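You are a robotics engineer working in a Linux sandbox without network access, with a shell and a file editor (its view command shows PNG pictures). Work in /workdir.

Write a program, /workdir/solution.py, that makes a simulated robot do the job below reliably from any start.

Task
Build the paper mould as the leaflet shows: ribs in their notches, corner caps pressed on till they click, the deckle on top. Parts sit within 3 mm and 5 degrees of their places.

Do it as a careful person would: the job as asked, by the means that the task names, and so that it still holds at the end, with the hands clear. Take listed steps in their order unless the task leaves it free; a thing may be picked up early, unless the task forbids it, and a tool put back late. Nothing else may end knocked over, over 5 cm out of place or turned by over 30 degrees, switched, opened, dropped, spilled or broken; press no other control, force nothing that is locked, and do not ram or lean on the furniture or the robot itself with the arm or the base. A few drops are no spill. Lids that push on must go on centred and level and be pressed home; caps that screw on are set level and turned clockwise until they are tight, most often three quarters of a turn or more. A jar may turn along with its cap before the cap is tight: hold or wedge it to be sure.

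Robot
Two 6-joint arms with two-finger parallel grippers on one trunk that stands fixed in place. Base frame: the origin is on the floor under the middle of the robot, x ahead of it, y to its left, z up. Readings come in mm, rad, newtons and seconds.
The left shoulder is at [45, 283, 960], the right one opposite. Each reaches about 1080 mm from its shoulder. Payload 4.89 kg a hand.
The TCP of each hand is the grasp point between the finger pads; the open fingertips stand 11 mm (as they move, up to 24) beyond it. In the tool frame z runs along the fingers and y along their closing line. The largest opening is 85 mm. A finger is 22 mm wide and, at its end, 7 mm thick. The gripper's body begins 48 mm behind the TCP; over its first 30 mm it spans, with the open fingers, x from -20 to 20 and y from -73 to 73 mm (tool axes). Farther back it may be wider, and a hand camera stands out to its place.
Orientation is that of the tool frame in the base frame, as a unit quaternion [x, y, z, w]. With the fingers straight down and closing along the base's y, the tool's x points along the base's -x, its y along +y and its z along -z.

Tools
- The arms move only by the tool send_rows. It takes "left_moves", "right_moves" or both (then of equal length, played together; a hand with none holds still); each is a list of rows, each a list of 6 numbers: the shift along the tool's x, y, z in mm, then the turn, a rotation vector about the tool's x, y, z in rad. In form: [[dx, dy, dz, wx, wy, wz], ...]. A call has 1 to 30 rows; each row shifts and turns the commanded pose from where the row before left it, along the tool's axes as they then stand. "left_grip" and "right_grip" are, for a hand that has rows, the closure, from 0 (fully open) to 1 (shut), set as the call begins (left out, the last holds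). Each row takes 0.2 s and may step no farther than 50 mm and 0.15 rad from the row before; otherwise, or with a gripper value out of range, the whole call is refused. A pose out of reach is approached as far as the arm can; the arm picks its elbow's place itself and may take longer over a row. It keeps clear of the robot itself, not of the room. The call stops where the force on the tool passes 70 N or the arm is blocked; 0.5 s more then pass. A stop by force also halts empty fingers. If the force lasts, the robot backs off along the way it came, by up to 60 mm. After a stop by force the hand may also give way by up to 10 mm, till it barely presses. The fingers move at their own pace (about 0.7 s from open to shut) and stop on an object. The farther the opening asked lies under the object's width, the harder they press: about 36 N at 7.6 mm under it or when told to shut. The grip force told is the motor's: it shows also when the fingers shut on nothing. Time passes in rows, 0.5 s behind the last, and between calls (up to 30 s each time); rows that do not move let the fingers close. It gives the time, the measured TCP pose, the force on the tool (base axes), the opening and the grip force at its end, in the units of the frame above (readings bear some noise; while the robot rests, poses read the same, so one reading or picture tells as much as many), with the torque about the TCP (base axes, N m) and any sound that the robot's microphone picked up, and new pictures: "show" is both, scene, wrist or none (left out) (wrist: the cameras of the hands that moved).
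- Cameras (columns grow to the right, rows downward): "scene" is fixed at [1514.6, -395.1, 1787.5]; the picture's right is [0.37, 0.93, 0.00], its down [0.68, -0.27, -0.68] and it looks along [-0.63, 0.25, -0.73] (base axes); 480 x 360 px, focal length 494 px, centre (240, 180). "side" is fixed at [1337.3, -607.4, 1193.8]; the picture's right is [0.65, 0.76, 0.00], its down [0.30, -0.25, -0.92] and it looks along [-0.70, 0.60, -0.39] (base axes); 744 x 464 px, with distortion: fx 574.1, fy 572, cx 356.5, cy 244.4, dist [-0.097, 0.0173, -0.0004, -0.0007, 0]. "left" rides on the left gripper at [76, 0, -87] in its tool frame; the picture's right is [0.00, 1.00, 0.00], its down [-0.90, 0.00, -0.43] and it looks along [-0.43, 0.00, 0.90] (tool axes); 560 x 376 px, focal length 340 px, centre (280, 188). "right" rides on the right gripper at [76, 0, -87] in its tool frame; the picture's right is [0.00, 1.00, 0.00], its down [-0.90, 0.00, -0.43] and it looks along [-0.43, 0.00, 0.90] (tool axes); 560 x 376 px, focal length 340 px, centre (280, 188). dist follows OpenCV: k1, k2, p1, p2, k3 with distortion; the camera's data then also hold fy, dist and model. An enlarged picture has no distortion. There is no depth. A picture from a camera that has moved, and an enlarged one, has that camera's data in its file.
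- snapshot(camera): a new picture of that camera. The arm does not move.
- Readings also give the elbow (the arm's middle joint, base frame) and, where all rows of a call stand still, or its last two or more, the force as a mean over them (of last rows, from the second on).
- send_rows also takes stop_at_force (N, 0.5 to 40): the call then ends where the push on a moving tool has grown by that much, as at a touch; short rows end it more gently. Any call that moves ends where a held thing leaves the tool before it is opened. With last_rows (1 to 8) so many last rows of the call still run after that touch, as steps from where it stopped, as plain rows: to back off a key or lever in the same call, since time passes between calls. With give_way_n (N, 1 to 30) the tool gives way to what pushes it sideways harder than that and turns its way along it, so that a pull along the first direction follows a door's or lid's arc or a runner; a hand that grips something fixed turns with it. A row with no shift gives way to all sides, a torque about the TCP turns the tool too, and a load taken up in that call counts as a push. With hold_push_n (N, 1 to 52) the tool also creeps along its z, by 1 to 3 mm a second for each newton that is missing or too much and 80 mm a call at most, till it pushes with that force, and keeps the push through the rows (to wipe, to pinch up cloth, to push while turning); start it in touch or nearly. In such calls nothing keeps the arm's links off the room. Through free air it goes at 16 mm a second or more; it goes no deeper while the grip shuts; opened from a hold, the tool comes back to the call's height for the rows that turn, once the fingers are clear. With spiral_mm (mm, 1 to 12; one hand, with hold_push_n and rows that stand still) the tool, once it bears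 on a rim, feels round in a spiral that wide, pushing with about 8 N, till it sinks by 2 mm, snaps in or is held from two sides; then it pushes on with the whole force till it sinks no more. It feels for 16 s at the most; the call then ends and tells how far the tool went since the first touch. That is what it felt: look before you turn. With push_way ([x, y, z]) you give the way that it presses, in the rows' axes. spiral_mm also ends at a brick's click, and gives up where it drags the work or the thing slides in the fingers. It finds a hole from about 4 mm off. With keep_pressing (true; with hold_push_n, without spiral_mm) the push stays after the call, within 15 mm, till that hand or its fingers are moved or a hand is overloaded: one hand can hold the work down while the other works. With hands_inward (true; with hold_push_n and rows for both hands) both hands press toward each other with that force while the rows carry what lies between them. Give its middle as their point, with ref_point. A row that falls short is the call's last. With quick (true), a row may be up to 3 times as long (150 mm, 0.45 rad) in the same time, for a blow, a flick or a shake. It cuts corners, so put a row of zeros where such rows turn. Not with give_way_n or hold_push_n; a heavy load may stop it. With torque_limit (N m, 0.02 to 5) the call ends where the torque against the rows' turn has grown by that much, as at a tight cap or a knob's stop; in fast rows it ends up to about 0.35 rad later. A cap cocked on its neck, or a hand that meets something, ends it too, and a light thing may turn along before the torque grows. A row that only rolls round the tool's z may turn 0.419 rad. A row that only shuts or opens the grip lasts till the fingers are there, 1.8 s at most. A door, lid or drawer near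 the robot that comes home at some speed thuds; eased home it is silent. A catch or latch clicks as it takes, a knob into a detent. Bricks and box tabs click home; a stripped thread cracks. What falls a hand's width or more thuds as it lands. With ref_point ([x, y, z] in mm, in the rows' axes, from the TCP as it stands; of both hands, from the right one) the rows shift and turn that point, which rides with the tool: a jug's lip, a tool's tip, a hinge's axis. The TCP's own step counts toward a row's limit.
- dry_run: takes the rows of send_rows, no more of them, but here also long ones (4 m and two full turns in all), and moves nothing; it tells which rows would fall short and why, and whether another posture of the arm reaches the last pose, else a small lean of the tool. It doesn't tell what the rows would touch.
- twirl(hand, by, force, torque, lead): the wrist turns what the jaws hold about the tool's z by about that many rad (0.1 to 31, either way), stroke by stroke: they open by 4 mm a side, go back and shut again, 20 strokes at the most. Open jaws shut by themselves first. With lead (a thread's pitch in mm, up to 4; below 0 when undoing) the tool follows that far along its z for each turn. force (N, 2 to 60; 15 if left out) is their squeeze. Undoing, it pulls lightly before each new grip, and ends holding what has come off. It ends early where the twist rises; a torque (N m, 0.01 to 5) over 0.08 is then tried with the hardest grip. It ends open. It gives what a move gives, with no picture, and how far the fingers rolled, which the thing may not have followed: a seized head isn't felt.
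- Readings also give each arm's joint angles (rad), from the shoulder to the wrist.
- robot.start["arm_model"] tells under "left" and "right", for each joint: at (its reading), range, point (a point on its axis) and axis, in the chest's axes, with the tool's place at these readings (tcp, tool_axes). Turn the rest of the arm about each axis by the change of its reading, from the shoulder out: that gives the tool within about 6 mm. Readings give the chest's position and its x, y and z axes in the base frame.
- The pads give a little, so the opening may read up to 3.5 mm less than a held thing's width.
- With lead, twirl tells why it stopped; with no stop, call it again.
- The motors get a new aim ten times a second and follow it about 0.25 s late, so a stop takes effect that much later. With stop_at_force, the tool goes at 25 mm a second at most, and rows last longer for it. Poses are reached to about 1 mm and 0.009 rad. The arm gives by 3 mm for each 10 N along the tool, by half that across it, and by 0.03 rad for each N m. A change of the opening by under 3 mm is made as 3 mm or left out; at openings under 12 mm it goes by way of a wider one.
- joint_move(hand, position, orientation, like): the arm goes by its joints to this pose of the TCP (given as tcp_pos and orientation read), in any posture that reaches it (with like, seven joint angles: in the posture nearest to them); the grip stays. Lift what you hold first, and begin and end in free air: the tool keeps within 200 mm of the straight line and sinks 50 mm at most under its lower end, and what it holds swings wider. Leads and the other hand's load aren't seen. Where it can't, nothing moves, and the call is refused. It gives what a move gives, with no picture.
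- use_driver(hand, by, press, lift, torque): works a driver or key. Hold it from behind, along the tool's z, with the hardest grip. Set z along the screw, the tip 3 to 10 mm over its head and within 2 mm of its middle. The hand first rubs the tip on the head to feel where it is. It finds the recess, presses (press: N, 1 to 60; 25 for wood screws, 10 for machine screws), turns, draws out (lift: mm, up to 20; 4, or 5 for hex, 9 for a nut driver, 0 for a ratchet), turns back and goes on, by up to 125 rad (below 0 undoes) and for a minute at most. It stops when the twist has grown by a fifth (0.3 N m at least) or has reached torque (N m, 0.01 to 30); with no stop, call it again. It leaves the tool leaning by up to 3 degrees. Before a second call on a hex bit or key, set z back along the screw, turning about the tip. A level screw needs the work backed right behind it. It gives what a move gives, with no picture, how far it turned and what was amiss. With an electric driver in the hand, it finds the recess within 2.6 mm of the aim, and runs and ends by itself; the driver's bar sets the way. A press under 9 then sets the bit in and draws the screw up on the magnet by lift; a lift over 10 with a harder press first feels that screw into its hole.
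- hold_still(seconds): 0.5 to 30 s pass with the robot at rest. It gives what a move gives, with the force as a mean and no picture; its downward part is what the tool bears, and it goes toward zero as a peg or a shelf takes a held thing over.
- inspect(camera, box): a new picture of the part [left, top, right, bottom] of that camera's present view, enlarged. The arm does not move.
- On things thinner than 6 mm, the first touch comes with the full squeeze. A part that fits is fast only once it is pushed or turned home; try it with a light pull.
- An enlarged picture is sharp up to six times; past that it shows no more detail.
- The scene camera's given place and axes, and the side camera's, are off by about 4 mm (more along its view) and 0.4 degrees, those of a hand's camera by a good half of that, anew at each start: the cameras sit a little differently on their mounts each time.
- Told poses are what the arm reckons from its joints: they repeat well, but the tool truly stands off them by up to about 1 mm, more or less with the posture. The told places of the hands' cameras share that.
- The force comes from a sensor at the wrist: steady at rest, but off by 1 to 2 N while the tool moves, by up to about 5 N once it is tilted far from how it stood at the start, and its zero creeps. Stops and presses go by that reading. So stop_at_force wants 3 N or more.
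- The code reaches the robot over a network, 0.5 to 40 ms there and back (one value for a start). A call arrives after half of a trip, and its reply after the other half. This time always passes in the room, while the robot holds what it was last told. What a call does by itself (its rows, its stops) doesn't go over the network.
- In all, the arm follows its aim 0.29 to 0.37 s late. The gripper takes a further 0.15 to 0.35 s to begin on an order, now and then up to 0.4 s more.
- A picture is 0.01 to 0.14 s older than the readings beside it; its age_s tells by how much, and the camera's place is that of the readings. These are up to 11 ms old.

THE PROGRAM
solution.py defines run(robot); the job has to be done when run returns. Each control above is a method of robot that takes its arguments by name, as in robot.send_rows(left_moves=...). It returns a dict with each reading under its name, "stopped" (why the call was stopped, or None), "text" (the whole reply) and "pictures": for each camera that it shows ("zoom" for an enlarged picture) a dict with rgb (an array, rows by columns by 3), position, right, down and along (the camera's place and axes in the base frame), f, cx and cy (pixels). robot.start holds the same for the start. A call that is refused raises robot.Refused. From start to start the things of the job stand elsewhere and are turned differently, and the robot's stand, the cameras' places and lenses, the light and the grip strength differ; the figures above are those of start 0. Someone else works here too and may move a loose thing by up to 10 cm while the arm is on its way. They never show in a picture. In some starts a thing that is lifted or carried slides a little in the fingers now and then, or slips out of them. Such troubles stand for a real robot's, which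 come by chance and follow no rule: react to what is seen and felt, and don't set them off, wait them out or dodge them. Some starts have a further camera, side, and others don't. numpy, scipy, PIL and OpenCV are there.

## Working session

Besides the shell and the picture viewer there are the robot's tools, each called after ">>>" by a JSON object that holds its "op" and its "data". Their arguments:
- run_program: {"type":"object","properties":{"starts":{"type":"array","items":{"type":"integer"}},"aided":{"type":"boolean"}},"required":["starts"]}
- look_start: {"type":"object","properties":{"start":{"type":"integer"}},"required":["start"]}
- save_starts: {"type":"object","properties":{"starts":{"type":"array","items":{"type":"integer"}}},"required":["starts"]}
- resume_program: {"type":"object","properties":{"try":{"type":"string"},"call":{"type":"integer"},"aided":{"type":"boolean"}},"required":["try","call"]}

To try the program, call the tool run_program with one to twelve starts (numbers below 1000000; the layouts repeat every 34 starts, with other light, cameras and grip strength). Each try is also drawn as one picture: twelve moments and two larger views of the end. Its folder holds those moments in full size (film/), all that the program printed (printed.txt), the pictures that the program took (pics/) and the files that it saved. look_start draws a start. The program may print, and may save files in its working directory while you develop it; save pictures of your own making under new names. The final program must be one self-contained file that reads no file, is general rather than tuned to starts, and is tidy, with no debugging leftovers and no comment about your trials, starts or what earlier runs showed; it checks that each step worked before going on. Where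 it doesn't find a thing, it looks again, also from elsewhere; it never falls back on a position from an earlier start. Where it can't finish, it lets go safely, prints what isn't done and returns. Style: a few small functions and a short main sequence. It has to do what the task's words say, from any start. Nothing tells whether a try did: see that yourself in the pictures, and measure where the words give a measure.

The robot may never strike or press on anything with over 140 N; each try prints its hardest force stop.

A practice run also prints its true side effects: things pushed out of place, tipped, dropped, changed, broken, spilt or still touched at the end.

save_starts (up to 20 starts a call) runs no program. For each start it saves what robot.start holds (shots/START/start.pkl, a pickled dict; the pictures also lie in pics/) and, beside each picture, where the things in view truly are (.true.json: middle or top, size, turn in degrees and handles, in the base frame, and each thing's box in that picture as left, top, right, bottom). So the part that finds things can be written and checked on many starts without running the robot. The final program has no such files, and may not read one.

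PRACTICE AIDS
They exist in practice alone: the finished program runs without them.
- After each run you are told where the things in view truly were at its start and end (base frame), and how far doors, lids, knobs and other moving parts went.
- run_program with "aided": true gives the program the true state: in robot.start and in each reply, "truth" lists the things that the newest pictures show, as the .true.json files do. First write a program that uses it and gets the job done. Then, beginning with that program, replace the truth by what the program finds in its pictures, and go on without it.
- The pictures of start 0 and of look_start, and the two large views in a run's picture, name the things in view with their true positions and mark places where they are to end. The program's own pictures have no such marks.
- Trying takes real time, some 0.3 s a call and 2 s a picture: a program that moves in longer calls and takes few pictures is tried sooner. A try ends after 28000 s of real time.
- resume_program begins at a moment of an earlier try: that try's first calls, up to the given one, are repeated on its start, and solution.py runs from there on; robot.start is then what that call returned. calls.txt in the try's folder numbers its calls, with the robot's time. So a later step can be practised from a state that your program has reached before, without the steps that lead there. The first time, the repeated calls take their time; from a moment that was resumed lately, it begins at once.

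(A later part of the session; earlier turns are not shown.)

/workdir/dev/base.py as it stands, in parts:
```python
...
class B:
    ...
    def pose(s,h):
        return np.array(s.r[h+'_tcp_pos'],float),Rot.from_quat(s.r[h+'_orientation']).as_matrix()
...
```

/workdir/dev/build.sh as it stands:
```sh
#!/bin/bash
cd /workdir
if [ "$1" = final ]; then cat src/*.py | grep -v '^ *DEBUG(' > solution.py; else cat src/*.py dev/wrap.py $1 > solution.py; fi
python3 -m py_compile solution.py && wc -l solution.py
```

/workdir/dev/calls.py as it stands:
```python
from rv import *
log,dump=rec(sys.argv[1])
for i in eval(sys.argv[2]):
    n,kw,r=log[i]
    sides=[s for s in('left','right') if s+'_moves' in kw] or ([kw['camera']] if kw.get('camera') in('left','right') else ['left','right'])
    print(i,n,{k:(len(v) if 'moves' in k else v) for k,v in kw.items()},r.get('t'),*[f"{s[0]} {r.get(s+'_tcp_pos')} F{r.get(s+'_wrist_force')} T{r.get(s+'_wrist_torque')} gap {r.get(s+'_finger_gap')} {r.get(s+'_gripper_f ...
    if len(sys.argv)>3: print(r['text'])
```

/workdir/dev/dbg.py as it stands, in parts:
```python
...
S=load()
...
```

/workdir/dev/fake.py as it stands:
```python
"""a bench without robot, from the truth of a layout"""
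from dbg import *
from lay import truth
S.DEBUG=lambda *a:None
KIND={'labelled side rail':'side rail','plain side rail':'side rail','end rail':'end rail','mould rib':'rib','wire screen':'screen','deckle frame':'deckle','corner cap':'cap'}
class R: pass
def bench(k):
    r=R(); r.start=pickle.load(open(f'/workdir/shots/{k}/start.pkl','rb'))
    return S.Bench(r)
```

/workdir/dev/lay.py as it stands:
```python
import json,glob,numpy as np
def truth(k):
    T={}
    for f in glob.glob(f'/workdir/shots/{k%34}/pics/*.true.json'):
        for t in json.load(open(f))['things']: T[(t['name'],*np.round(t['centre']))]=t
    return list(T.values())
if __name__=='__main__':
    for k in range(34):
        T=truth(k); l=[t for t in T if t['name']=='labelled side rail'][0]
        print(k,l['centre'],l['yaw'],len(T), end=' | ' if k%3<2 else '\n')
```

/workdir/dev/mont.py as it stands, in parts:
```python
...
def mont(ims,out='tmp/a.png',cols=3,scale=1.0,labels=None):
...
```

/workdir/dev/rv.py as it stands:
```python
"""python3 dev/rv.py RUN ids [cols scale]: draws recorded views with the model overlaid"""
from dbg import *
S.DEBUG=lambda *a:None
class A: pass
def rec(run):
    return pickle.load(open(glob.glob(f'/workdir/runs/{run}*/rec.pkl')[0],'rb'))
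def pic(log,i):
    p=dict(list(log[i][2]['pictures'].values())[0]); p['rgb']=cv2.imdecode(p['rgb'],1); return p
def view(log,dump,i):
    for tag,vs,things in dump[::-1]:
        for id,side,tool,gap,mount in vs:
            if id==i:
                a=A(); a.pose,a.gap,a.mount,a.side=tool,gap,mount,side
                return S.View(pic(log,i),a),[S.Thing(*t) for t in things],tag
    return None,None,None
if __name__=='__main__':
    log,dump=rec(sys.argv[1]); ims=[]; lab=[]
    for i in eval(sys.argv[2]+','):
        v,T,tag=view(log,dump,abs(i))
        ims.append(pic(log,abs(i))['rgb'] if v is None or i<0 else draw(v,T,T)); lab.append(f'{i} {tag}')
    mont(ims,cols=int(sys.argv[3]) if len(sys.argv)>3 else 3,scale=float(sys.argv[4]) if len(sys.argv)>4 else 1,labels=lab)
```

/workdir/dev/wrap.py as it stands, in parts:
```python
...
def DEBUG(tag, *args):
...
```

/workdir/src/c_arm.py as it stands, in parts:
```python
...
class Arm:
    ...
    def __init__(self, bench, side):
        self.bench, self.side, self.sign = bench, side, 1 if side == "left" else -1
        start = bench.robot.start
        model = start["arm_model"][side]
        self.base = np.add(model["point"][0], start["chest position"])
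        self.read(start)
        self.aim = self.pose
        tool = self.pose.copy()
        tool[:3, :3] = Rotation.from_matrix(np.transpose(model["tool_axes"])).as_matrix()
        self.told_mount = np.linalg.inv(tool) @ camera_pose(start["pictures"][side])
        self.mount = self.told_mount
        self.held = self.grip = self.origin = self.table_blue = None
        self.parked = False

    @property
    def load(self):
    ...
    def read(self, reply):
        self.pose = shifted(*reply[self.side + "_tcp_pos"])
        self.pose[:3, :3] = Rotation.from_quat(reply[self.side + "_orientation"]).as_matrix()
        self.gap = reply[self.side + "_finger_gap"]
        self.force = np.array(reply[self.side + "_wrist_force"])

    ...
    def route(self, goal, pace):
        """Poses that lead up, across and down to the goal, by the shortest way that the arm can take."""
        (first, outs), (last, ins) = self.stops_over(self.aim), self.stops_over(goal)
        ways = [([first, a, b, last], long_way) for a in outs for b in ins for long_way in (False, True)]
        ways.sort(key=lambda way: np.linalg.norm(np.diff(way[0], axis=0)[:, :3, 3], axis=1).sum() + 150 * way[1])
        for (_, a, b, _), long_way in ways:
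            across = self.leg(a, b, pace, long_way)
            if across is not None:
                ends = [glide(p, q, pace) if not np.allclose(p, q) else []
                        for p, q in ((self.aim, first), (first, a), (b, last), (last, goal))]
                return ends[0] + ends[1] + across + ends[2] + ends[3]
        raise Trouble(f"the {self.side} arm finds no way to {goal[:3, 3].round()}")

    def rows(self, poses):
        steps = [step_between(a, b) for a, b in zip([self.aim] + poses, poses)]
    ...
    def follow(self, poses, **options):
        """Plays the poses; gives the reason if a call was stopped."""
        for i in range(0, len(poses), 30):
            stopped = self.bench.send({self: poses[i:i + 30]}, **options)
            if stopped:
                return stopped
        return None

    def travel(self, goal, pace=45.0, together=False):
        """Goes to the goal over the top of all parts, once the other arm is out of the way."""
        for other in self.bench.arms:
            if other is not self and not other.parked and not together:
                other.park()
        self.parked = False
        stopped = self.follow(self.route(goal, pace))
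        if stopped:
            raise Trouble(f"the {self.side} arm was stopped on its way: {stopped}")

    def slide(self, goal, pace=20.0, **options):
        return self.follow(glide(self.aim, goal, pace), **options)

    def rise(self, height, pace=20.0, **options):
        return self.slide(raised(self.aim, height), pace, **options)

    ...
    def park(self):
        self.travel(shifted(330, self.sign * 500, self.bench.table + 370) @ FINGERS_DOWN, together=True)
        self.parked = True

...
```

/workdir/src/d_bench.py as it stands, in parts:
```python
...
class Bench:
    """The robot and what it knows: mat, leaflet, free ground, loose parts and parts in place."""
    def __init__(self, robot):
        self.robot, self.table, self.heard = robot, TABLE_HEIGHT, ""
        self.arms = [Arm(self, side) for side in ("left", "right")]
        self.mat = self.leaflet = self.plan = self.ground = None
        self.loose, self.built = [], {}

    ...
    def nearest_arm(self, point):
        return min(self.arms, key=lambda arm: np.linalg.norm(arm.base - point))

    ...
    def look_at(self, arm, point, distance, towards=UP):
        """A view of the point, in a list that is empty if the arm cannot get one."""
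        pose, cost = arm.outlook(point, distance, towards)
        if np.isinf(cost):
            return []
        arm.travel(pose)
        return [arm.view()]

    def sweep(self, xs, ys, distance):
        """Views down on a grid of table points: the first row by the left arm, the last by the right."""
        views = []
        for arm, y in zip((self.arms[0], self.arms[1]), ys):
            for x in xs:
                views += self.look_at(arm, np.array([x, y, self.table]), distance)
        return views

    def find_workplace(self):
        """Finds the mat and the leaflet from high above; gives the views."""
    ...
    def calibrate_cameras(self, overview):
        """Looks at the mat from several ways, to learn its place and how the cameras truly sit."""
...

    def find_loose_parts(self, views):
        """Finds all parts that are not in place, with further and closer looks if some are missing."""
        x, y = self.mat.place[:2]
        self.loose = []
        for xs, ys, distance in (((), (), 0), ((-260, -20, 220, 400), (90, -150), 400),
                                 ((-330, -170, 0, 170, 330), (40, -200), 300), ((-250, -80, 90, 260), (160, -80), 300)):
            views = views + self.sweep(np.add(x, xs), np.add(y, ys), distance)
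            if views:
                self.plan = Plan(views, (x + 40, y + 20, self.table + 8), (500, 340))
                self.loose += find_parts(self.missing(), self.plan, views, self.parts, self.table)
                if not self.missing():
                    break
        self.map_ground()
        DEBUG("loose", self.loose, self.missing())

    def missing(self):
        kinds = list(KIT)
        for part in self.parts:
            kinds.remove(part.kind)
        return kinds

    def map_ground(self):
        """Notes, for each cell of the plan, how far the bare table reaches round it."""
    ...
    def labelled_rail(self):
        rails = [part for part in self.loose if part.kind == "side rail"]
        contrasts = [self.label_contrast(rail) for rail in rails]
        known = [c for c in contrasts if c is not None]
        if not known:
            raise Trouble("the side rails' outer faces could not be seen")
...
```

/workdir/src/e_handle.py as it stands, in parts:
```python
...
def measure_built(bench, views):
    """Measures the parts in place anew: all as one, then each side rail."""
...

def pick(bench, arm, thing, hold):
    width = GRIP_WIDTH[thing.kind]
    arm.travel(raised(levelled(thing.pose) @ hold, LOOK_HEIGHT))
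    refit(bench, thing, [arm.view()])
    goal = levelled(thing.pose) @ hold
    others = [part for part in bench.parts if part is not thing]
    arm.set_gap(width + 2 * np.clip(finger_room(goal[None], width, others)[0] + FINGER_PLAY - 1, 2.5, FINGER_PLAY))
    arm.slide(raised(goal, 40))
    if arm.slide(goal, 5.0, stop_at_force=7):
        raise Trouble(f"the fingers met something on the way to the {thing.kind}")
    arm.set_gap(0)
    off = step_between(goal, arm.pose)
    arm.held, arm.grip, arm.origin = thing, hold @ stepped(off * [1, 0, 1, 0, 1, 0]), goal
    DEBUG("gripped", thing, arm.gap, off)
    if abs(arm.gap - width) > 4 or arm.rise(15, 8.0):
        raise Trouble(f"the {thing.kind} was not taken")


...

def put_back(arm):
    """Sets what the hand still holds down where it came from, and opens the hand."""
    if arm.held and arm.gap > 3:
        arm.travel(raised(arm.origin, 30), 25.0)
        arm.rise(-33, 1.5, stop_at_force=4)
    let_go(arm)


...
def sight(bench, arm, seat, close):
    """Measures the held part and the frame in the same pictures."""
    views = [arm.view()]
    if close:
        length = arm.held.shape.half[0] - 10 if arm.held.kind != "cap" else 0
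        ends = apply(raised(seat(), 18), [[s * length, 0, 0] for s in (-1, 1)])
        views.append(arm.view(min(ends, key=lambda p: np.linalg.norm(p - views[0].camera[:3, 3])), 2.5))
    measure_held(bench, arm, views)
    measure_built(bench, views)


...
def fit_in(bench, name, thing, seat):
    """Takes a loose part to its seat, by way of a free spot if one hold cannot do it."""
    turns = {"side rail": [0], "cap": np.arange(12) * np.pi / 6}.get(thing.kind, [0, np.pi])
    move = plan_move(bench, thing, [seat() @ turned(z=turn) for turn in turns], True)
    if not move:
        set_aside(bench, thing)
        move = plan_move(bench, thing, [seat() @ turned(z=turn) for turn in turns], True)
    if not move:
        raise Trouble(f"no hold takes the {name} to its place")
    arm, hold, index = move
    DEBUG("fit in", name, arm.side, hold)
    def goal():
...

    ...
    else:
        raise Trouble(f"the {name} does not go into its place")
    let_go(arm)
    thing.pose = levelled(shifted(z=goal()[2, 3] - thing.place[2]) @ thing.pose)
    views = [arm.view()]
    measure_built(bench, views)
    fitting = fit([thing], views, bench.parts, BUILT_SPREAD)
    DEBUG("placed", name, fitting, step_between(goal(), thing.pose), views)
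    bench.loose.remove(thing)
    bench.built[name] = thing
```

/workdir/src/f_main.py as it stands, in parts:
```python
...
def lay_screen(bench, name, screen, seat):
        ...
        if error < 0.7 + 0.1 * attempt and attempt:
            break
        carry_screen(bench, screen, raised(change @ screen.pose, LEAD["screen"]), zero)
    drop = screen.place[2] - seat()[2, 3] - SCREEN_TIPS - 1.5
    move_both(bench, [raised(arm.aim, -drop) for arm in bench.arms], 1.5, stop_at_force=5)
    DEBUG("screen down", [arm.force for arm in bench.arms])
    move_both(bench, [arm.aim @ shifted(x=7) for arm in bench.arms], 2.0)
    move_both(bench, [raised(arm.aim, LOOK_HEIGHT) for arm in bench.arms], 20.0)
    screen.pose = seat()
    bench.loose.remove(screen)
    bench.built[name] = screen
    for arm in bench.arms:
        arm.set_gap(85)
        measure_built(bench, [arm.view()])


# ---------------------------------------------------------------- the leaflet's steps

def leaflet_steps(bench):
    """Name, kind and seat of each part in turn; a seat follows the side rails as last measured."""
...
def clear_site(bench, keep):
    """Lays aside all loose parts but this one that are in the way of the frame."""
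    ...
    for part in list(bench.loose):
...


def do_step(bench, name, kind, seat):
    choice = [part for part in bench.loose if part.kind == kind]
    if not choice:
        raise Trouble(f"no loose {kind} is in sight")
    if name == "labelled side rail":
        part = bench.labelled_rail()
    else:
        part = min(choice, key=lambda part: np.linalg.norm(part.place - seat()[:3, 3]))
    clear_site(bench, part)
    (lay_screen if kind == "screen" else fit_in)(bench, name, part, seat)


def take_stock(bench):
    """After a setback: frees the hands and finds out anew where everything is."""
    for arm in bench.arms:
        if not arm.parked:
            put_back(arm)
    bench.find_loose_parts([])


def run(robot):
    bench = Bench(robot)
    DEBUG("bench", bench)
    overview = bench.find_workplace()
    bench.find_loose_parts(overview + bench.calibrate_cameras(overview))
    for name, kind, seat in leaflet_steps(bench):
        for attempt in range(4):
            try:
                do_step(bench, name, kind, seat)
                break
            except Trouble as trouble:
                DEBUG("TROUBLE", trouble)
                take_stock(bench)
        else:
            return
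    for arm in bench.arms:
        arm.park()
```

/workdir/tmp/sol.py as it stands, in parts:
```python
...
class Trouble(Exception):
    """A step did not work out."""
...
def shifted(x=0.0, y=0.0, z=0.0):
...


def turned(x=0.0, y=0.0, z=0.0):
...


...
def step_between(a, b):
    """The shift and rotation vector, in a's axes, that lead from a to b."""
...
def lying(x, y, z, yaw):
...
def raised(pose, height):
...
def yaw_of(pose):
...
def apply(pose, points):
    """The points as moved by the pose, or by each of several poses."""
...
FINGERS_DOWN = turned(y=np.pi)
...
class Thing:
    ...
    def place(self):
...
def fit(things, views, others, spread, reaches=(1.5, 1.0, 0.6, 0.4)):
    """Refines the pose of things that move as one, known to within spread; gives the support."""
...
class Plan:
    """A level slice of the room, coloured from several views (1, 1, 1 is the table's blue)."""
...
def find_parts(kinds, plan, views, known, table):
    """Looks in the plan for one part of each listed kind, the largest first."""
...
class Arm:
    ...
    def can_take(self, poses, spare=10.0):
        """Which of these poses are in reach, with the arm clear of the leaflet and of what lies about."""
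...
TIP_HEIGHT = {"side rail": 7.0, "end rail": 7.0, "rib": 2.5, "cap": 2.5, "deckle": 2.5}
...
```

```bash
cd /workdir && python3 - <<'E'
p='src/c_arm.py'; s=open(p).read()
s=s.replace('''        raise Trouble(f"the {self.side} arm finds no way to {goal[:3, 3].round()}")

''','''        return None

''')
a=s.index('    def travel('); b=s.index('    def slide(')
s=s[:a]+'''    def travel(self, goal, pace=45.0, together=False):
        """Goes to the goal over the top of all parts, once the other arm is out of the way."""
        for other in self.bench.arms:
            if other is not self and not other.parked and not together:
                other.park()
        poses = self.route(goal, pace)
        if poses is None and goal is not self.home:
            self.park()
            poses = self.route(goal, pace)
        self.parked = False
        stopped = "it finds no way" if poses is None else self.follow(poses)
        if stopped:
            raise Trouble(f"the {self.side} arm did not get to {goal[:3, 3].round()}: {stopped}")

'''+s[b:]
s=s.replace("self.travel(shifted(330, self.sign * 500, self.bench.table + 370) @ FINGERS_DOWN, together=True)","self.travel(self.home, together=True)")
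s=s.replace("        self.parked = False\n\n    @property","        self.home, self.parked = shifted(330, self.sign * 500, bench.table + 370) @ FINGERS_DOWN, False\n\n    @property")
open(p,'w').write(s)

p='src/d_bench.py'; s=open(p).read()
a=s.index('    def find_loose_parts('); b=s.index('    def missing(')
s=s[:a]+'''    def search_views(self, near):
        """Ever further sets of views: round a point, if one is given, then of the whole table."""
        if near is not None:
            yield [view for x, y in ((-70, -60), (70, -60), (70, 60), (-70, 60))
                   for view in self.look_at(self.nearest_arm(near), np.r_[near[:2] + (x, y), self.table], 280)]
        for xs, ys, distance in (((-260, -20, 220, 400), (90, -150), 400), ((-330, -170, 0, 170, 330), (40, -200), 300),
                                 ((-250, -80, 90, 260), (160, -80), 300)):
            yield self.sweep(self.mat.place[0] + xs, self.mat.place[1] + ys, distance)

    def find_missing_parts(self, views=(), near=None):
        """Looks for the parts whose places are not known, till all are found."""
        seen = []
        for more in itertools.chain([views], self.search_views(near)):
            seen += more
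            if seen:
                plan = Plan(seen, (*self.mat.place[:2] + (40, 20), self.table + 8), (500, 340))
                self.loose += find_parts(self.missing(), plan, seen, self.parts, self.table)
                self.plan = self.plan or plan
            if not self.missing():
                break
        DEBUG("loose", self.loose, self.missing())

'''+s[b:]
open(p,'w').write(s)

p='src/f_main.py'; s=open(p).read()
a=s.index('def do_step(')
s=s[:a]+'''def do_step(bench, name, kind, seat):
    choice = [part for part in bench.loose if part.kind == kind]
    if not choice:
        raise Trouble(f"no loose {kind} is in sight")
    if name == "labelled side rail":
        part = bench.labelled_rail()
    else:
        part = min(choice, key=lambda part: np.linalg.norm(part.place - seat()[:3, 3]))
    clear_site(bench, part)
    bench.at_hand = part
    (lay_screen if kind == "screen" else fit_in)(bench, name, part, seat)
    bench.loose.remove(part)
    bench.built[name] = part


def take_stock(bench):
    """After a setback: frees the hands and finds the part that was being handled."""
    for arm in bench.arms:
        if not arm.parked:
            put_back(arm)
    part = bench.at_hand
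    bench.loose = [other for other in bench.loose if other is not part]
    bench.find_missing_parts(near=part and part.place)


def run(robot):
    bench = Bench(robot)
    DEBUG("bench", bench)
    overview = bench.find_workplace()
    bench.find_missing_parts(overview + bench.calibrate_cameras(overview))
    bench.map_ground()
    for name, kind, seat in leaflet_steps(bench):
        for attempt in range(3):
            try:
                DEBUG("STEP", name)
                do_step(bench, name, kind, seat)
                break
            except Trouble as trouble:
                DEBUG("TROUBLE", trouble)
                take_stock(bench)
        else:
            return
    for arm in bench.arms:
        arm.park()
'''
s=s.replace('''    screen.pose = seat()
    bench.loose.remove(screen)
    bench.built[name] = screen
''','''    screen.pose = seat()
''')
s=s.replace('''        measure_built(bench, [arm.view()])


# ---------------------------------------------------------------- the leaflet''','''        views = [arm.view()]
        measure_built(bench, views)
        fitting = fit([screen], views, bench.parts, [2, 2, 2, 0.02, 0.02, 0.015])
        DEBUG("placed", name, fitting, step_between(seat(), screen.pose), views)


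# ---------------------------------------------------------------- the leaflet''')
open(p,'w').write(s)

p='src/d_bench.py'; s=open(p).read()
s=s.replace("self.mat = self.leaflet = self.plan = self.ground = None","self.mat = self.leaflet = self.plan = self.ground = self.at_hand = None")
open(p,'w').write(s)

p='src/e_handle.py'; s=open(p).read()
s=s.replace('''    bench.loose.remove(thing)
    bench.built[name] = thing
''','')
s=s.replace('''    turns = {"side rail": [0]''','''    if np.abs(apply(thing.pose, thing.shape.solid[:, 0]) - apply(seat(), thing.shape.solid[:, 0]))[:, :2].max() < 1.5:
        return
    turns = {"side rail": [0]''')
s=s.replace('''def pick(bench, arm, thing, hold):
''','''def pick(bench, arm, thing, hold):
    bench.at_hand = thing
''')
s=s.replace('''def put_back(arm):
    """Sets what the hand still holds down where it came from, and opens the hand."""
''','''def put_back(arm):
    """Sets what the hand still holds down where it came from, and opens the hand."""
    DEBUG("put back", arm.pose, arm.gap, arm.view())
''')
open(p,'w').write(s)
E
dev/build.sh; cat > dev/sum.py <<'E'
"""short digest of runs: python3 dev/sum.py PREFIX [tags]"""
import sys,glob,re
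tags=sys.argv[2].split(',') if len(sys.argv)>2 else ['TROUBLE','CRASH','STOPPED','end']
for d in sorted(glob.glob(f'/workdir/runs/{sys.argv[1]}*/')):
    print('==',d.split('/')[-2]); step=''
    try: L=open(d+'log.txt').read().split('\n')
    except OSError: continue
    for l in L:
        w=l.split(' ',2)
        if len(w)<2: continue
        if w[1]=='STEP': step=w[2]
        if w[1] in tags:
            l=l.replace('the commanded pose now lies on the row\'s line, as far along as the tool got','').replace('the force on the tool changed by as much as was asked','F').replace('the commanded pose is now the measured one','')
            print(f'[{step}]',l[-330:] if w[1]=='CRASH' else l[:int(sys.argv[3]) if len(sys.argv)>3 else 200])
E
```

```text
1365 solution.py
```

>>> {"op": "run_program", "data": {"starts": [0,3,5]}}

```text
start 0: the program ran to its end; ended at 376 s after 273 calls; force stops 0; side effects: none; picture: runs/014_start0/film.png
truly, at the start (base frame, mm): labelled side rail middle [650.0, -49.0, 759.0], turned 0.0 degrees; plain side rail middle [685.0, -174.0, 757.0], turned -178.0 degrees; end rail middle [490.0, -113.0, 751.0], turned 15.0 degrees; end rail middle [426.0, -101.0, 751.0], turned 0.0 degrees; mould rib middle [637.0, -121.0, 747.0], turned 85.0 degrees; mould rib middle [745.0, 102.0, 749.0], turned -162.0 degrees; mould rib middle [883.0, -118.0, 747.0], turned -14.0 degrees; mould rib middle [968.0, -133.0, 747.0], turned -154.0 degrees; wire screen middle [350.0, 85.0, 757.0], turned -5.0 degrees; deckle frame middle [912.0, 69.0, 746.0], turned -1.0 degrees; corner cap middle [343.0, -36.0, 748.0], turned 53.0 degrees; corner cap middle [656.0, -4.0, 750.0], turned -149.0 degrees; corner cap middle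 [383.0, -116.0, 748.0], turned -163.0 degrees; corner cap middle [621.0, 67.0, 750.0], turned -63.0 degrees; mould leaflet middle [694.0, 328.0, 873.0], turned 8.0 degrees
truly, at the end (base frame, mm): labelled side rail middle [650.0, -49.0, 759.0], turned 0.0 degrees; plain side rail middle [651.0, 89.0, 759.0], turned 180.0 degrees; end rail middle [556.0, 20.0, 753.0], turned 0.0 degrees; end rail middle [745.0, 20.0, 753.0], turned 0.0 degrees; mould rib middle [600.0, 20.0, 757.0], turned 180.0 degrees; mould rib middle [633.0, 19.0, 757.0], turned 0.0 degrees; mould rib middle [667.0, 20.0, 757.0], turned 0.0 degrees; mould rib middle [968.0, -133.0, 747.0], turned -154.0 degrees; wire screen middle [350.0, 85.0, 757.0], turned -5.0 degrees; deckle frame middle [912.0, 69.0, 746.0], turned -1.0 degrees; corner cap middle [343.0, -36.0, 748.0], turned 53.0 degrees; corner cap middle [733.0, -108.0, 748.0], turned -149.0 degrees; corner cap middle [383.0, -116.0, 748.0], turned -163.0 degrees; corner cap middle [509.0, 132.0, 748.0], turned -63.0 degrees; paint pan middle [1110.0, -52.0, 747.0], turned -1.0 degrees; paint pan middle [1110.0, -130.0, 747.0], turned 0.0 degrees

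start 3: the program ran to its end; ended at 757 s after 506 calls; force stops 0; side effects: none; picture: runs/014_start3/film.png
truly, at the start (base frame, mm): labelled side rail middle [700.0, -99.0, 759.0], turned 0.0 degrees; plain side rail middle [695.0, -195.0, 757.0], turned -178.0 degrees; end rail middle [532.0, -150.0, 751.0], turned 1.0 degrees; end rail middle [459.0, -158.0, 751.0], turned -9.0 degrees; mould rib middle [754.0, -22.0, 749.0], turned -124.0 degrees; mould rib middle [630.0, 2.0, 749.0], turned -152.0 degrees; mould rib middle [899.0, -217.0, 747.0], turned -118.0 degrees; mould rib middle [1083.0, -202.0, 747.0], turned 141.0 degrees; wire screen middle [412.0, 32.0, 757.0], turned -3.0 degrees; deckle frame middle [1006.0, 47.0, 746.0], turned 19.0 degrees; corner cap middle [570.0, -134.0, 748.0], turned 4.0 degrees; corner cap middle [656.0, -244.0, 748.0], turned -39.0 degrees; corner cap middle [648.0, -155.0, 748.0], turned 22.0 degrees; corner cap middle [356.0, -135.0, 748.0], turned 110.0 degrees; mould leaflet middle [596.0, 260.0, 873.0], turned -7.0 degrees
truly, at the end (base frame, mm): labelled side rail middle [700.0, -99.0, 759.0], turned 0.0 degrees; plain side rail middle [700.0, 39.0, 759.0], turned 180.0 degrees; end rail middle [606.0, -30.0, 753.0], turned 0.0 degrees; end rail middle [794.0, -30.0, 753.0], turned 0.0 degrees; mould rib middle [683.0, -30.0, 757.0], turned 180.0 degrees; mould rib middle [649.0, -30.0, 757.0], turned 0.0 degrees; mould rib middle [717.0, -29.0, 757.0], turned 180.0 degrees; mould rib middle [751.0, -30.0, 757.0], turned 180.0 degrees; wire screen middle [472.0, 18.0, 756.0], turned 0.0 degrees; deckle frame middle [1006.0, 47.0, 746.0], turned 19.0 degrees; corner cap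 middle [570.0, -134.0, 748.0], turned 4.0 degrees; corner cap middle [656.0, -244.0, 748.0], turned -39.0 degrees; corner cap middle [648.0, -155.0, 748.0], turned 22.0 degrees; corner cap middle [356.0, -135.0, 748.0], turned 110.0 degrees; paint pan middle [1160.0, -102.0, 747.0], turned -1.0 degrees; paint pan middle [1160.0, -180.0, 747.0], turned 0.0 degrees

start 5: the program ran to its end; ended at 358 s after 253 calls; force stops 0; side effects: none; picture: runs/014_start5/film.png
truly, at the start (base frame, mm): labelled side rail middle [750.0, 1.0, 759.0], turned 0.0 degrees; plain side rail middle [750.0, -105.0, 757.0], turned 180.0 degrees; end rail middle [577.0, -57.0, 751.0], turned 0.0 degrees; end rail middle [535.0, -69.0, 751.0], turned -2.0 degrees; mould rib middle [793.0, 83.0, 749.0], turned 134.0 degrees; mould rib middle [725.0, -45.0, 747.0], turned -86.0 degrees; mould rib middle [923.0, -91.0, 747.0], turned 144.0 degrees; mould rib middle [1019.0, -87.0, 747.0], turned -10.0 degrees; wire screen middle [522.0, 135.0, 757.0], turned -5.0 degrees; deckle frame middle [1053.0, 99.0, 746.0], turned -3.0 degrees; corner cap middle [786.0, -162.0, 748.0], turned -125.0 degrees; corner cap middle [486.0, 13.0, 748.0], turned 92.0 degrees; corner cap middle [668.0, -152.0, 748.0], turned -121.0 degrees; corner cap middle [430.0, 1.0, 748.0], turned -62.0 degrees; mould leaflet middle [805.0, 382.0, 873.0], turned -4.0 degrees
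truly, at the end (base frame, mm): labelled side rail middle [750.0, 1.0, 759.0], turned 0.0 degrees; plain side rail middle [751.0, 139.0, 759.0], turned -180.0 degrees; end rail middle [657.0, 70.0, 753.0], turned 0.0 degrees; end rail middle [845.0, 70.0, 753.0], turned 0.0 degrees; mould rib middle [734.0, 70.0, 757.0], turned 0.0 degrees; mould rib middle [700.0, 70.0, 757.0], turned 180.0 degrees; mould rib middle [768.0, 69.0, 757.0], turned 180.0 degrees; mould rib middle [1019.0, -87.0, 747.0], turned -10.0 degrees; wire screen middle [522.0, 135.0, 757.0], turned -5.0 degrees; deckle frame middle [1053.0, 99.0, 746.0], turned -3.0 degrees; corner cap middle [786.0, -162.0, 748.0], turned -125.0 degrees; corner cap middle [486.0, 13.0, 748.0], turned 92.0 degrees; corner cap middle [668.0, -152.0, 748.0], turned -121.0 degrees; corner cap middle [430.0, 1.0, 748.0], turned -62.0 degrees; mould leaflet middle [805.0, 382.0, 873.0], turned -4.0 degrees
```

```bash
cd /workdir && python3 dev/sum.py 014 TROUBLE,CRASH,STOPPED,end,lowered,placed,SOUND,squeeze,screen 150
```

```text
== 014_start0
[labelled side rail] #62 lowered -0.10 stopped in row 13 (right hand): F;  [-0.3 -0.2  0.8] [0.41 1.25 -0.10|4 -4 3.6]
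[labelled side rail] #76 lowered -0.54 stopped in row 13 (right hand): F;  [-0.1 -0.5  0.3] [0.31 -0.13 -0.54|-6 -1 -1.5]
[labelled side rail] #90 lowered -0.75 stopped in row 13 (right hand): F;  [-0.7  0.1  0.8] [-0.02 0.28 -0.75|4 3 -1.7]
[plain side rail] #111 lowered 0.22 stopped in row 8 (right hand): F;  [ 0.3 -0.6  0.6] [0.16 -0.46 0.22|-1 -0 -0.4]
[plain side rail] #115 placed plain side rail 0.97 [-0.53 -0.27 0.04|0 0 -4.5] (v115)
[end rail 1] #131 lowered 1.45 stopped in row 20 (right hand): F;  [ 0.1 -0.4  0.5] [-0.12 0.50 1.45|-2 -5 1.3]
[end rail 1] #135 placed end rail 1 0.93 [0.14 0.06 0.07|0 0 1.4] (v135)
[end rail 2] #154 lowered 1.39 stopped in row 21 (right hand): F;  [ 0.4 -0.1  0.1] [-0.18 0.57 1.39|6 -1 -6.1]
[end rail 2] #158 placed end rail 2 0.94 [-0.22 0.51 0.06|0 0 -3.0] (v158)
[rib 1] #177 lowered -0.22 stopped in row 14 (right hand): F;  [-0.1 -0.6  0. ] [0.47 -0.46 -0.22|3 -10 -0.7]
[rib 1] #181 placed rib 1 1.00 [-0.13 -0.42 0.01|0 -0 0.5] (v181)
[rib 2] #194 lowered -0.63 stopped in row 14 (right hand): F;  [-0.3 -0.4  0.2] [-0.75 -0.50 -0.63|2 -3 1.0]
[rib 2] #198 placed rib 2 1.00 [-0.47 -0.23 0.01|0 -0 2.6] (v198)
[rib 3] #204 TROUBLE the rib was not taken
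[rib 3] #232 lowered 1.12 stopped in row 13 (right hand): F;  [ 0.  -0.4  0.6] [0.67 -0.31 1.12|6 -1 1.5]
[rib 3] #236 placed rib 3 1.00 [0.19 -0.21 0.00|0 -0 0.1] (v236)
[rib 4] #236 TROUBLE the rib cannot be moved aside
[rib 4] #249 TROUBLE the rib cannot be moved aside
[rib 4] #261 TROUBLE the rib cannot be moved aside
[rib 4] #273 end None 329.61 26.48
== 014_start3
[labelled side rail] #62 lowered 3.90 stopped in row 12 (right hand): F;  [-0.6 -0.4  2. ] [0.43 0.15 3.90|-0 -7 0.2]
[labelled side rail] #76 lowered -0.25 stopped in row 11 (right hand): F;  [-1.2  0.5  0.9] [-0.02 0.27 -0.25|-11 -1 5.2]
[plain side rail] #98 lowered 0.22 stopped in row 7 (right hand): F;  [-0.9 -1.   1.1] [0.19 0.10 0.22|-1 -1 5.0]
[plain side rail] #102 placed plain side rail 0.98 [-0.86 0.19 0.03|-0 -0 -1.7] (v102)
[end rail 1] #118 lowered 1.27 stopped in row 21 (right hand): F;  [-0.2  0.2  1. ] [-0.17 0.30 1.27|6 0 4.5]
[end rail 1] #122 placed end rail 1 0.95 [-0.02 0.24 0.06|0 0 1.3] (v122)
[end rail 2] #138 lowered 1.33 stopped in row 20 (right hand): F;  [-1.2  0.1  1.2] [-0.66 -0.40 1.33|-0 3 3.1]
[end rail 2] #142 placed end rail 2 0.96 [-0.38 -0.32 0.06|-0 -0 4.9] (v142)
[rib 1] #159 lowered -0.44 None [-0.6  0.7  3.3] [0.26 -0.54 -0.44|1 -8 0.0]
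[rib 1] #163 placed rib 1 1.00 [-0.00 -0.34 0.01|-0 -0 1.9] (v163)
[rib 2] #179 lowered -0.29 stopped in row 14 (right hand): F;  [-0.9  0.   1.4] [-0.85 -0.13 -0.29|3 10 1.6]
[rib 2] #183 placed rib 2 1.00 [-0.34 -0.16 0.00|0 0 -0.2] (v183)
[rib 3] #200 lowered 2.13 stopped in row 13 (right hand): F;  [-1.1 -0.4  0.5] [-0.11 -0.06 2.13|-5 -10 0.6]
[rib 3] #205 lowered 1.71 stopped in row 14 (right hand): F;  [-1.2  0.4  2. ] [-0.30 0.39 1.71|2 -13 -4.4]
[rib 3] #209 placed rib 3 1.00 [-0.34 0.44 0.00|0 -0 -4.4] (v209)
[rib 4] #219 lowered 0.62 stopped in row 11 (right hand): F;  [-1.6  0.5  1.4] [-0.26 -0.09 0.62|4 -1 7.5]
[rib 4] #241 lowered -0.56 stopped in row 15 (right hand): F;  [-2.  -0.2  1. ] [0.21 0.03 -0.56|-1 -7 -1.1]
[rib 4] #245 placed rib 4 1.00 [0.33 0.08 0.00|-0 0 0.7] (v245)
[screen] #254 squeeze [0. 0.]
[screen] #255 squeeze [ 0.09 -0.03]
[screen] #256 squeeze [0.02 0.61]
[screen] #257 squeeze [-0.51  0.51]
[screen] #258 squeeze [-0.39  0.62]
[screen] #259 squeeze [1.76 2.49]
[screen] #260 squeeze [1.67 2.88]
[screen] #261 squeeze [2.38 3.49]
[screen] #262 squeeze [3.68 3.88]
[screen] #263 squeeze [3.59 4.48]
[screen] #264 squeeze [3.98 5.43]
[screen] #265 squeeze [5.73 6.49]
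[screen] #266 squeeze [5.27 4.7 ]
[screen] #267 squeeze [-0.51 -0.01]
[screen] #268 squeeze [-0.51 -0.12]
[screen] #269 squeeze [-0.82 -0.12]
[screen] #270 squeeze [-0.62 -0.01]
[screen] #271 squeeze [-0.3  -0.01]
[screen] #272 squeeze [-0.5  -0.11]
[screen] #273 squeeze [-0.41 -0.01]
[screen] #274 squeeze [-0.31  0.6 ]
[screen] #275 squeeze [-0.41 -0.01]
[screen] #276 squeeze [-0.5  -0.41]
[screen] #277 squeeze [0.2  0.18]
[screen] #278 squeeze [-0.29 -0.42]
[screen] #279 squeeze [-0.18 -0.01]
[screen] #280 squeeze [-0.08 -0.21]
[screen] #281 squeeze [-0.41 -0.41]
[screen] #282 squeeze [-0.6  -0.11]
[screen] #283 squeeze [-0.02 -0.01]
[screen] #284 squeeze [0.18 0.08]
[screen] #285 squeeze [0.09 0.29]
[screen] #286 squeeze [ 0.09 -0.52]
[screen] #287 squeeze [-0.32 -0.51]
[screen] #288 squeeze [-0.53 -0.21]
[screen] #289 squeeze [-0.42 -0.13]
[screen] #290 squeeze [-0.7   0.17]
[screen] #291 squeeze [-0.5   0.07]
[screen] #292 TROUBLE the hands get no hold on the screen
[screen] #366 TROUBLE no loose screen is in sight
[screen] #436 TROUBLE no loose screen is in sight
[screen] #506 end None 653.80 50.34
== 014_start5
[labelled side rail] #63 lowered 0.20 stopped in row 13 (left hand): F;  [ 0.1 -0.4  0. ] [1.12 1.16 0.20|4 -2 2.5]
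[plain side rail] #84 lowered 0.40 stopped in row 8 (left hand): F;  [0.5 0.  0.2] [-0.54 0.27 0.40|3 -2 2.7]
[plain side rail] #88 placed plain side rail 0.97 [-1.28 0.63 0.07|-0 0 -0.1] (v88)
[end rail 1] #105 lowered 21.98 stopped in row 7 (left hand): F;  [ 0.   0.  -0.5] [0.21 0.64 21.98|-1 0 -0.7]
[end rail 1] #113 lowered 21.71 stopped in row 6 (left hand): F;  [ 0.6 -0.5 -0.2] [0.31 0.14 21.71|4 2 -1.7]
[end rail 1] #118 lowered 1.24 stopped in row 21 (left hand): F;  [-0.3  0.4  1.3] [-0.41 -0.13 1.24|-7 3 -2.6]
[end rail 1] #122 placed end rail 1 0.92 [0.79 -0.29 0.05|0 -0 0.4] (v122)
[end rail 2] #135 lowered 1.56 stopped in row 21 (left hand): F;  [ 0.1 -0.4  1.3] [-0.15 -0.03 1.56|1 -3 -1.1]
[end rail 2] #139 placed end rail 2 0.98 [0.20 -0.01 0.06|0 -0 -1.0] (v139)
[rib 1] #159 lowered 0.12 stopped in row 14 (left hand): F;  [ 0.3 -0.4  0.3] [0.27 0.35 0.12|3 -6 1.6]
[rib 1] #163 placed rib 1 1.00 [-0.01 -0.04 0.01|-0 -0 1.3] (v163)
[rib 2] #190 lowered -0.17 stopped in row 14 (left hand): F;  [-0.2  0.   0.8] [0.42 0.22 -0.17|-2 -1 -0.9]
[rib 2] #194 placed rib 2 1.00 [0.06 0.33 0.01|-0 -0 -3.5] (v194)
[rib 3] #211 lowered 0.49 stopped in row 14 (right hand): F;  [-0.2 -0.7  1.1] [0.29 -0.39 0.49|2 -7 1.9]
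[rib 3] #215 placed rib 3 1.00 [0.32 -0.42 0.01|0 -0 1.1] (v215)
[rib 4] #215 TROUBLE the rib cannot be moved aside
[rib 4] #228 TROUBLE the rib cannot be moved aside
[rib 4] #241 TROUBLE the rib cannot be moved aside
[rib 4] #253 end None 307.87 25.51
```

```bash
cd /workdir && python3 dev/calls.py 014_start3 'list(range(246,255))+list(range(263,271))' | cut -c1-330; python3 dev/sum.py 014_start3 refit,put | tail -4; python3 - <<'E'
import sys; sys.path.insert(0,'dev')
from rv import *
log,dump=rec('014_start3')
ids=[i for i in range(245,320) if log[i][2]['pictures']]; print(ids)
mont([pic(log,i)['rgb'] for i in ids[:8]],cols=4,scale=0.8,labels=[str(i) for i in ids[:8]])
E
```

```text
246 send_rows {'left_moves': 19} 351.9 l [415.3, 129.9, 858.9] F[0.2, -0.1, 1.0] T[0.0, 0.01, 0.01] gap 85.3 0.2 
247 send_rows {'left_moves': 1, 'left_grip': 0.2705882352941177} 353.3 l [415.2, 130.0, 859.0] F[0.0, -0.3, 0.8] T[0.03, -0.02, 0.0] gap 62.3 0.0 
248 send_rows {'right_moves': 8} 355.6 r [404.7, -66.9, 860.4] F[-1.0, -0.3, 1.0] T[0.07, -0.15, 0.0] gap 85.0 0.1 
249 send_rows {'right_moves': 1, 'right_grip': 0.2705882352941177} 357.2 r [405.8, -66.3, 860.7] F[-1.6, -0.5, 0.5] T[0.09, -0.23, 0.0] gap 61.9 0.2 
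250 snapshot {'camera': 'left'} None l None FNone TNone gap None None 
251 snapshot {'camera': 'right'} None r None FNone TNone gap None None 
252 send_rows {'left_moves': 4, 'right_moves': 4} 358.8 l [414.8, 126.7, 793.5] F[-0.3, -1.0, 1.1] T[0.14, -0.03, -0.01] gap 62.3 0.1 r [406.0, -63.7, 795.3] F[-0.5, 0.1, 0.9] T[-0.02, -0.06, 0.02] gap 61.9 0.1 
253 send_rows {'left_moves': 7, 'right_moves': 7, 'stop_at_force': 7} 360.8 l [415.5, 126.5, 767.9] F[0.0, 0.0, 0.9] T[-0.01, 0.0, 0.02] gap 62.3 0.0 r [405.8, -63.5, 770.5] F[-0.8, -1.0, 1.0] T[0.14, -0.11, 0.02] gap 61.9 0.0 
254 send_rows {'left_moves': 4, 'right_moves': 4} 362.2 l [415.7, 124.3, 768.3] F[0.0, 0.0, 0.9] T[-0.01, 0.0, 0.01] gap 62.3 0.0 r [406.7, -61.9, 770.4] F[-1.4, -0.4, 0.4] T[0.06, -0.2, 0.01] gap 61.9 0.1 
263 send_rows {'left_moves': 3, 'right_moves': 3} 373.3 l [415.4, 122.3, 768.2] F[-0.2, 3.6, 1.4] T[0.17, 0.05, -0.11] gap 62.3 0.5 r [406.2, -59.4, 770.7] F[-1.2, -4.9, 0.6] T[0.08, -0.17, 0.07] gap 61.9 0.1 
264 send_rows {'left_moves': 3, 'right_moves': 3} 374.6 l [415.4, 122.3, 768.2] F[-0.4, 4.0, 1.8] T[0.13, 0.0, -0.15] gap 62.3 0.4 r [406.0, -59.4, 770.7] F[-0.1, -5.9, 0.7] T[0.03, -0.12, 0.03] gap 61.9 0.1 
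265 send_rows {'left_moves': 3, 'right_moves': 3} 375.8 l [414.9, 122.0, 800.6] F[0.8, 5.7, -0.7] T[0.11, -0.02, -0.03] gap 62.3 0.6 r [406.5, -59.7, 802.4] F[-1.4, -6.9, -0.2] T[0.03, -0.08, 0.14] gap 61.9 0.0 
266 send_rows {'left_moves': 5, 'right_moves': 5} 377.6 l [471.9, 109.8, 801.0] F[-0.6, 5.3, 0.4] T[0.01, -0.17, -0.17] gap 62.3 0.2 r [464.7, -72.1, 802.6] F[-1.4, -5.1, 0.4] T[-0.08, -0.17, 0.17] gap 61.9 0.0 
267 send_rows {'left_moves': 5, 'right_moves': 5} 379.2 l [528.8, 96.2, 800.9] F[-0.2, -0.5, 0.6] T[0.05, -0.04, 0.01] gap 62.3 0.0 r [523.2, -83.6, 802.4] F[-1.2, -0.4, 0.6] T[0.05, -0.19, 0.01] gap 61.9 0.0 
268 send_rows {'left_moves': 3, 'right_moves': 3} 380.5 l [528.7, 96.2, 801.1] F[-0.2, -0.5, 0.7] T[0.06, -0.04, 0.01] gap 62.3 0.0 r [523.8, -82.9, 802.3] F[-0.8, -0.3, 0.4] T[0.05, -0.12, -0.01] gap 61.9 0.1 
269 send_rows {'left_moves': 3, 'right_moves': 3} 381.7 l [529.3, 94.6, 801.4] F[-0.6, -0.8, 1.2] T[0.12, -0.08, 0.0] gap 62.3 0.1 r [523.8, -82.9, 802.4] F[-0.6, -0.3, 0.6] T[0.04, -0.1, 0.0] gap 61.9 0.0 
270 send_rows {'left_moves': 3, 'right_moves': 3} 382.9 l [529.3, 94.7, 801.4] F[-0.6, -0.6, 0.9] T[0.08, -0.09, 0.0] gap 62.3 0.0 r [523.3, -81.4, 802.4] F[-1.2, -0.4, 0.4] T[0.06, -0.19, 0.02] gap 61.9 0.1 
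[screen] #293 put back P[528.5  83.6 801.1][-180.    -0.2   88.3] 62.30 v293
[screen] #297 put back P[523.5 -70.8 802.8][179.8  -0.  -92.3] 61.90 v297
[screen] #367 put back P[ 942.8 -135.8  924.9][-179.6  -24.7   59.4] 85.00 v367
[screen] #437 put back P[ 943.7 -135.1  923.3][-179.   -24.8   59.3] 85.00 v437
[245, 250, 251, 293, 297, 303, 305, 307, 309, 311, 313, 315, 317]
```

View /workdir/tmp/a.png

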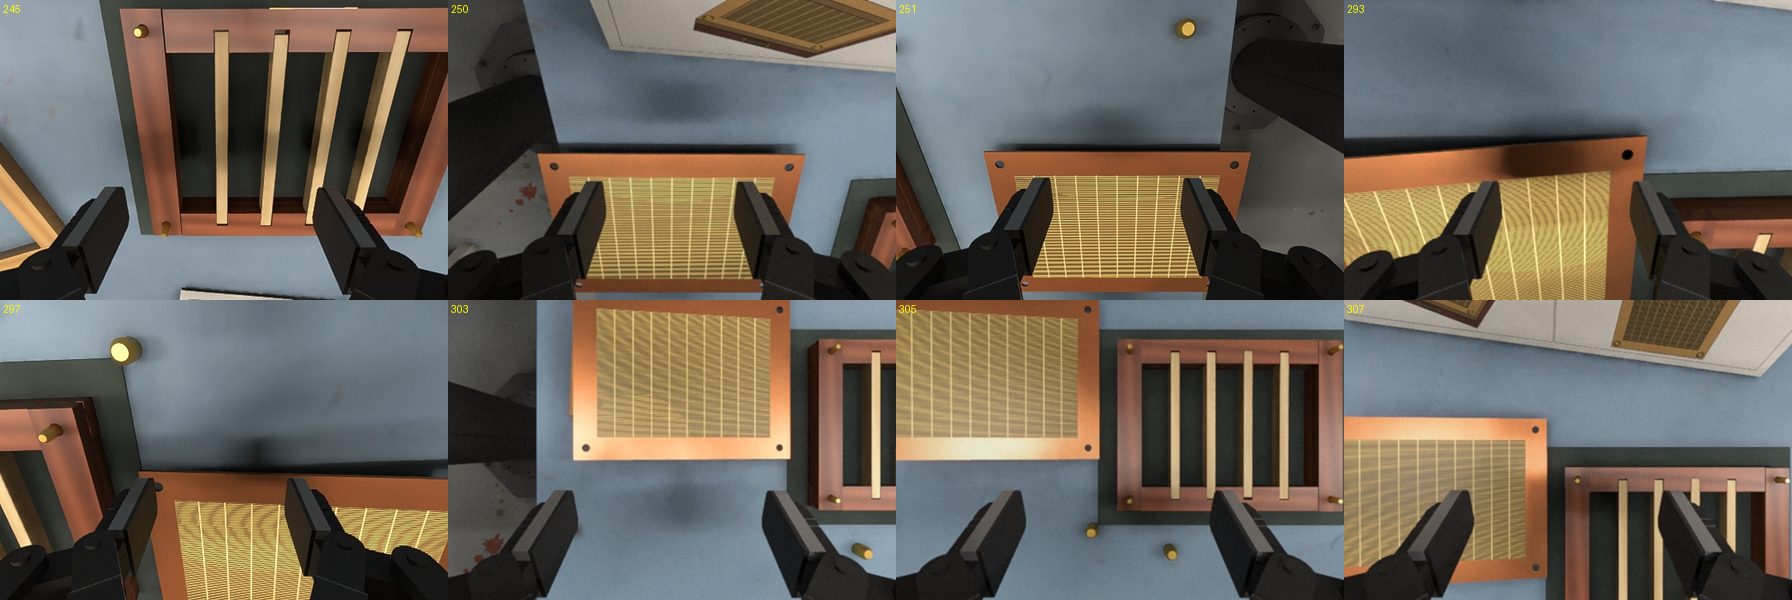

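```bash
cd /workdir && cat >> dev/fake.py <<'E'
def things(k):
    out=[]
    for t in truth(k):
        if t['name'] not in KIND: continue
        kind=KIND[t['name']]; yaw=np.radians(t['yaw'])+(np.pi/2 if kind in('rib','end rail') else 0)
        p=S.lying(t['centre'][0],t['centre'][1],t['foot_top_z'][0],yaw)
        if not any(o.kind==kind and np.linalg.norm(o.place-p[:3,3])<5 for o in out): out.append(S.Thing(kind,p))
    return out
def leaflet(k):
    t=[t for t in truth(k) if t['name']=='mould leaflet'][0]
    return S.lying(t['centre'][0],t['centre'][1],740,np.radians(t['yaw']))@S.shifted(y=-100)
E
cat > dev/t7.py <<'E'
from fake import *
import itertools
def holds(kind,pitch,roll):
    handles={"cap":[(S.turned(z=k*np.pi/6),0) for k in range(6)],"side rail":[(np.eye(4),68)],"deckle":[(S.shifted(x=s*94)@S.turned(z=np.pi/2),34) for s in(-1,1)]+[(S.shifted(y=s*69),51) for s in(-1,1)]}.get(kind,[(np.eye(4),51)])
    P=[]
    for (h,l),flip,sp,sr in itertools.product(handles,(0,np.pi),(-1,1),(-1,1)):
        for along in np.arange(-l,l+1,17):
            P.append(h@S.shifted(along,0,S.TIP_HEIGHT[kind]+11*abs(np.sin(pitch))+14*abs(np.sin(roll)))@S.turned(z=flip)@S.FINGERS_DOWN@S.turned(y=sp*pitch)@S.turned(x=sr*roll)@S.shifted(z=-24))
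    return np.array(P)
for k in range(34):
    b=bench(k); b.leaflet=leaflet(k); T=things(k)
    for t in T:
        if t.kind=='screen': continue
        def ok(pitch,roll):
            P=t.pose@holds(t.kind,pitch,roll)
            return any((a.can_take(P,8)&a.can_take(S.raised(P,40),4)).any() for a in b.arms)
        if ok(0,0): continue
        r=[next((p for p in (0,0.15,0.3,0.45,0.6,0.75,0.9) if ok(p,roll)),None) for roll in (0,0.15,0.3,0.45,0.6)]
        a=b.nearest_arm(t.place); d=t.place-a.base
        print(k,t.kind,t.place[:2],int(np.hypot(*d[:2])),'rel',int((np.degrees(S.yaw_of(t.pose)-np.arctan2(d[1],d[0]))+90)%180-90),r)
E
cd dev && python3 t7.py
```

```text
0 rib [ 968. -133.] 952 rel -81 [None, 0, 0, 0, 0]
2 rib [1029. -114.] 1016 rel 73 [None, None, 0.3, 0, 0]
2 rib [ 950. -124.] 937 rel 65 [0.15, 0, 0, 0, 0]
3 rib [1083. -202.] 1045 rel 38 [0.6, 0.45, 0.3, 0.15, 0.15]
3 deckle [1006.   47.] 1016 rel 40 [0.45, 0.15, 0, 0, 0]
4 rib [1053. -173.] 1023 rel 68 [None, None, 0.3, 0, 0]
5 rib [1019.  -87.] 1015 rel 60 [None, 0.45, 0.15, 0, 0]
5 deckle [1053.   99.] 1043 rel 14 [0.45, 0, 0, 0, 0]
7 rib [959. -68.] 965 rel 68 [0.45, 0, 0, 0, 0]
8 rib [ 997. -139.] 978 rel 78 [None, 0.6, 0, 0, 0]
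9 rib [ 987. -109.] 977 rel 75 [None, 0.3, 0, 0, 0]
10 rib [1007. -163.] 981 rel 62 [0.45, 0.15, 0, 0, 0]
10 deckle [991.  33.] 1008 rel 32 [0.3, 0, 0, 0, 0]
12 rib [980. -97.] 975 rel -56 [0.3, 0, 0, 0, 0]
13 rib [ 981. -138.] 963 rel -62 [0.3, 0, 0, 0, 0]
14 rib [1007.   21.] 1027 rel 10 [0.3, 0.3, 0.3, 0.15, 0.15]
14 rib [1001.  -36.] 1016 rel -29 [0.3, 0.3, 0.15, 0.15, 0]
15 rib [956.  23.] 980 rel -76 [0.45, 0.15, 0, 0, 0]
15 rib [1013. -164.] 986 rel 66 [0.9, 0.3, 0, 0, 0]
16 rib [967. -69.] 972 rel -37 [0.15, 0, 0, 0, 0]
16 rib [952.  20.] 977 rel -18 [0.15, 0, 0, 0, 0]
18 rib [ 958. -127.] 944 rel 86 [None, 0, 0, 0, 0]
20 rib [1047.  -88.] 1041 rel 14 [0.45, 0.3, 0.3, 0.3, 0.3]
21 rib [ 993. -107.] 983 rel 77 [None, None, 0, 0, 0]
21 rib [941. 103.] 936 rel -52 [None, 0.15, 0, 0, 0]
22 rib [1026.  -66.] 1028 rel 23 [0.3, 0.3, 0.3, 0.15, 0.15]
22 rib [927. -72.] 934 rel 77 [0.3, 0, 0, 0, 0]
23 rib [927. -84.] 929 rel 88 [0.3, 0, 0, 0, 0]
23 rib [1035.  -98.] 1026 rel -81 [None, None, 0.75, 0, 0]
24 deckle [960. 123.] 947 rel 85 [0.3, 0.15, 0, 0, 0]
25 rib [916. 123.] 906 rel -57 [None, 0, 0, 0, 0]
25 rib [1027. -143.] 1005 rel 34 [0.3, 0.15, 0.15, 0, 0]
26 rib [1013.  -99.] 1005 rel 76 [None, None, 0.15, 0, 0]
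27 rib [719. 198.] 695 rel 17 [None, None, 0, 0, 0]
28 rib [ 990. -176.] 961 rel -70 [0.6, 0, 0, 0, 0]
31 rib [1048. -164.] 1020 rel -41 [0.45, 0.3, 0.15, 0, 0]
31 deckle [1002.   18.] 1024 rel 27 [0.3, 0, 0, 0, 0]
32 rib [1018. -133.] 1000 rel 66 [None, 0.45, 0, 0, 0]
33 rib [970. -80.] 971 rel 33 [0.15, 0, 0, 0, 0]
```

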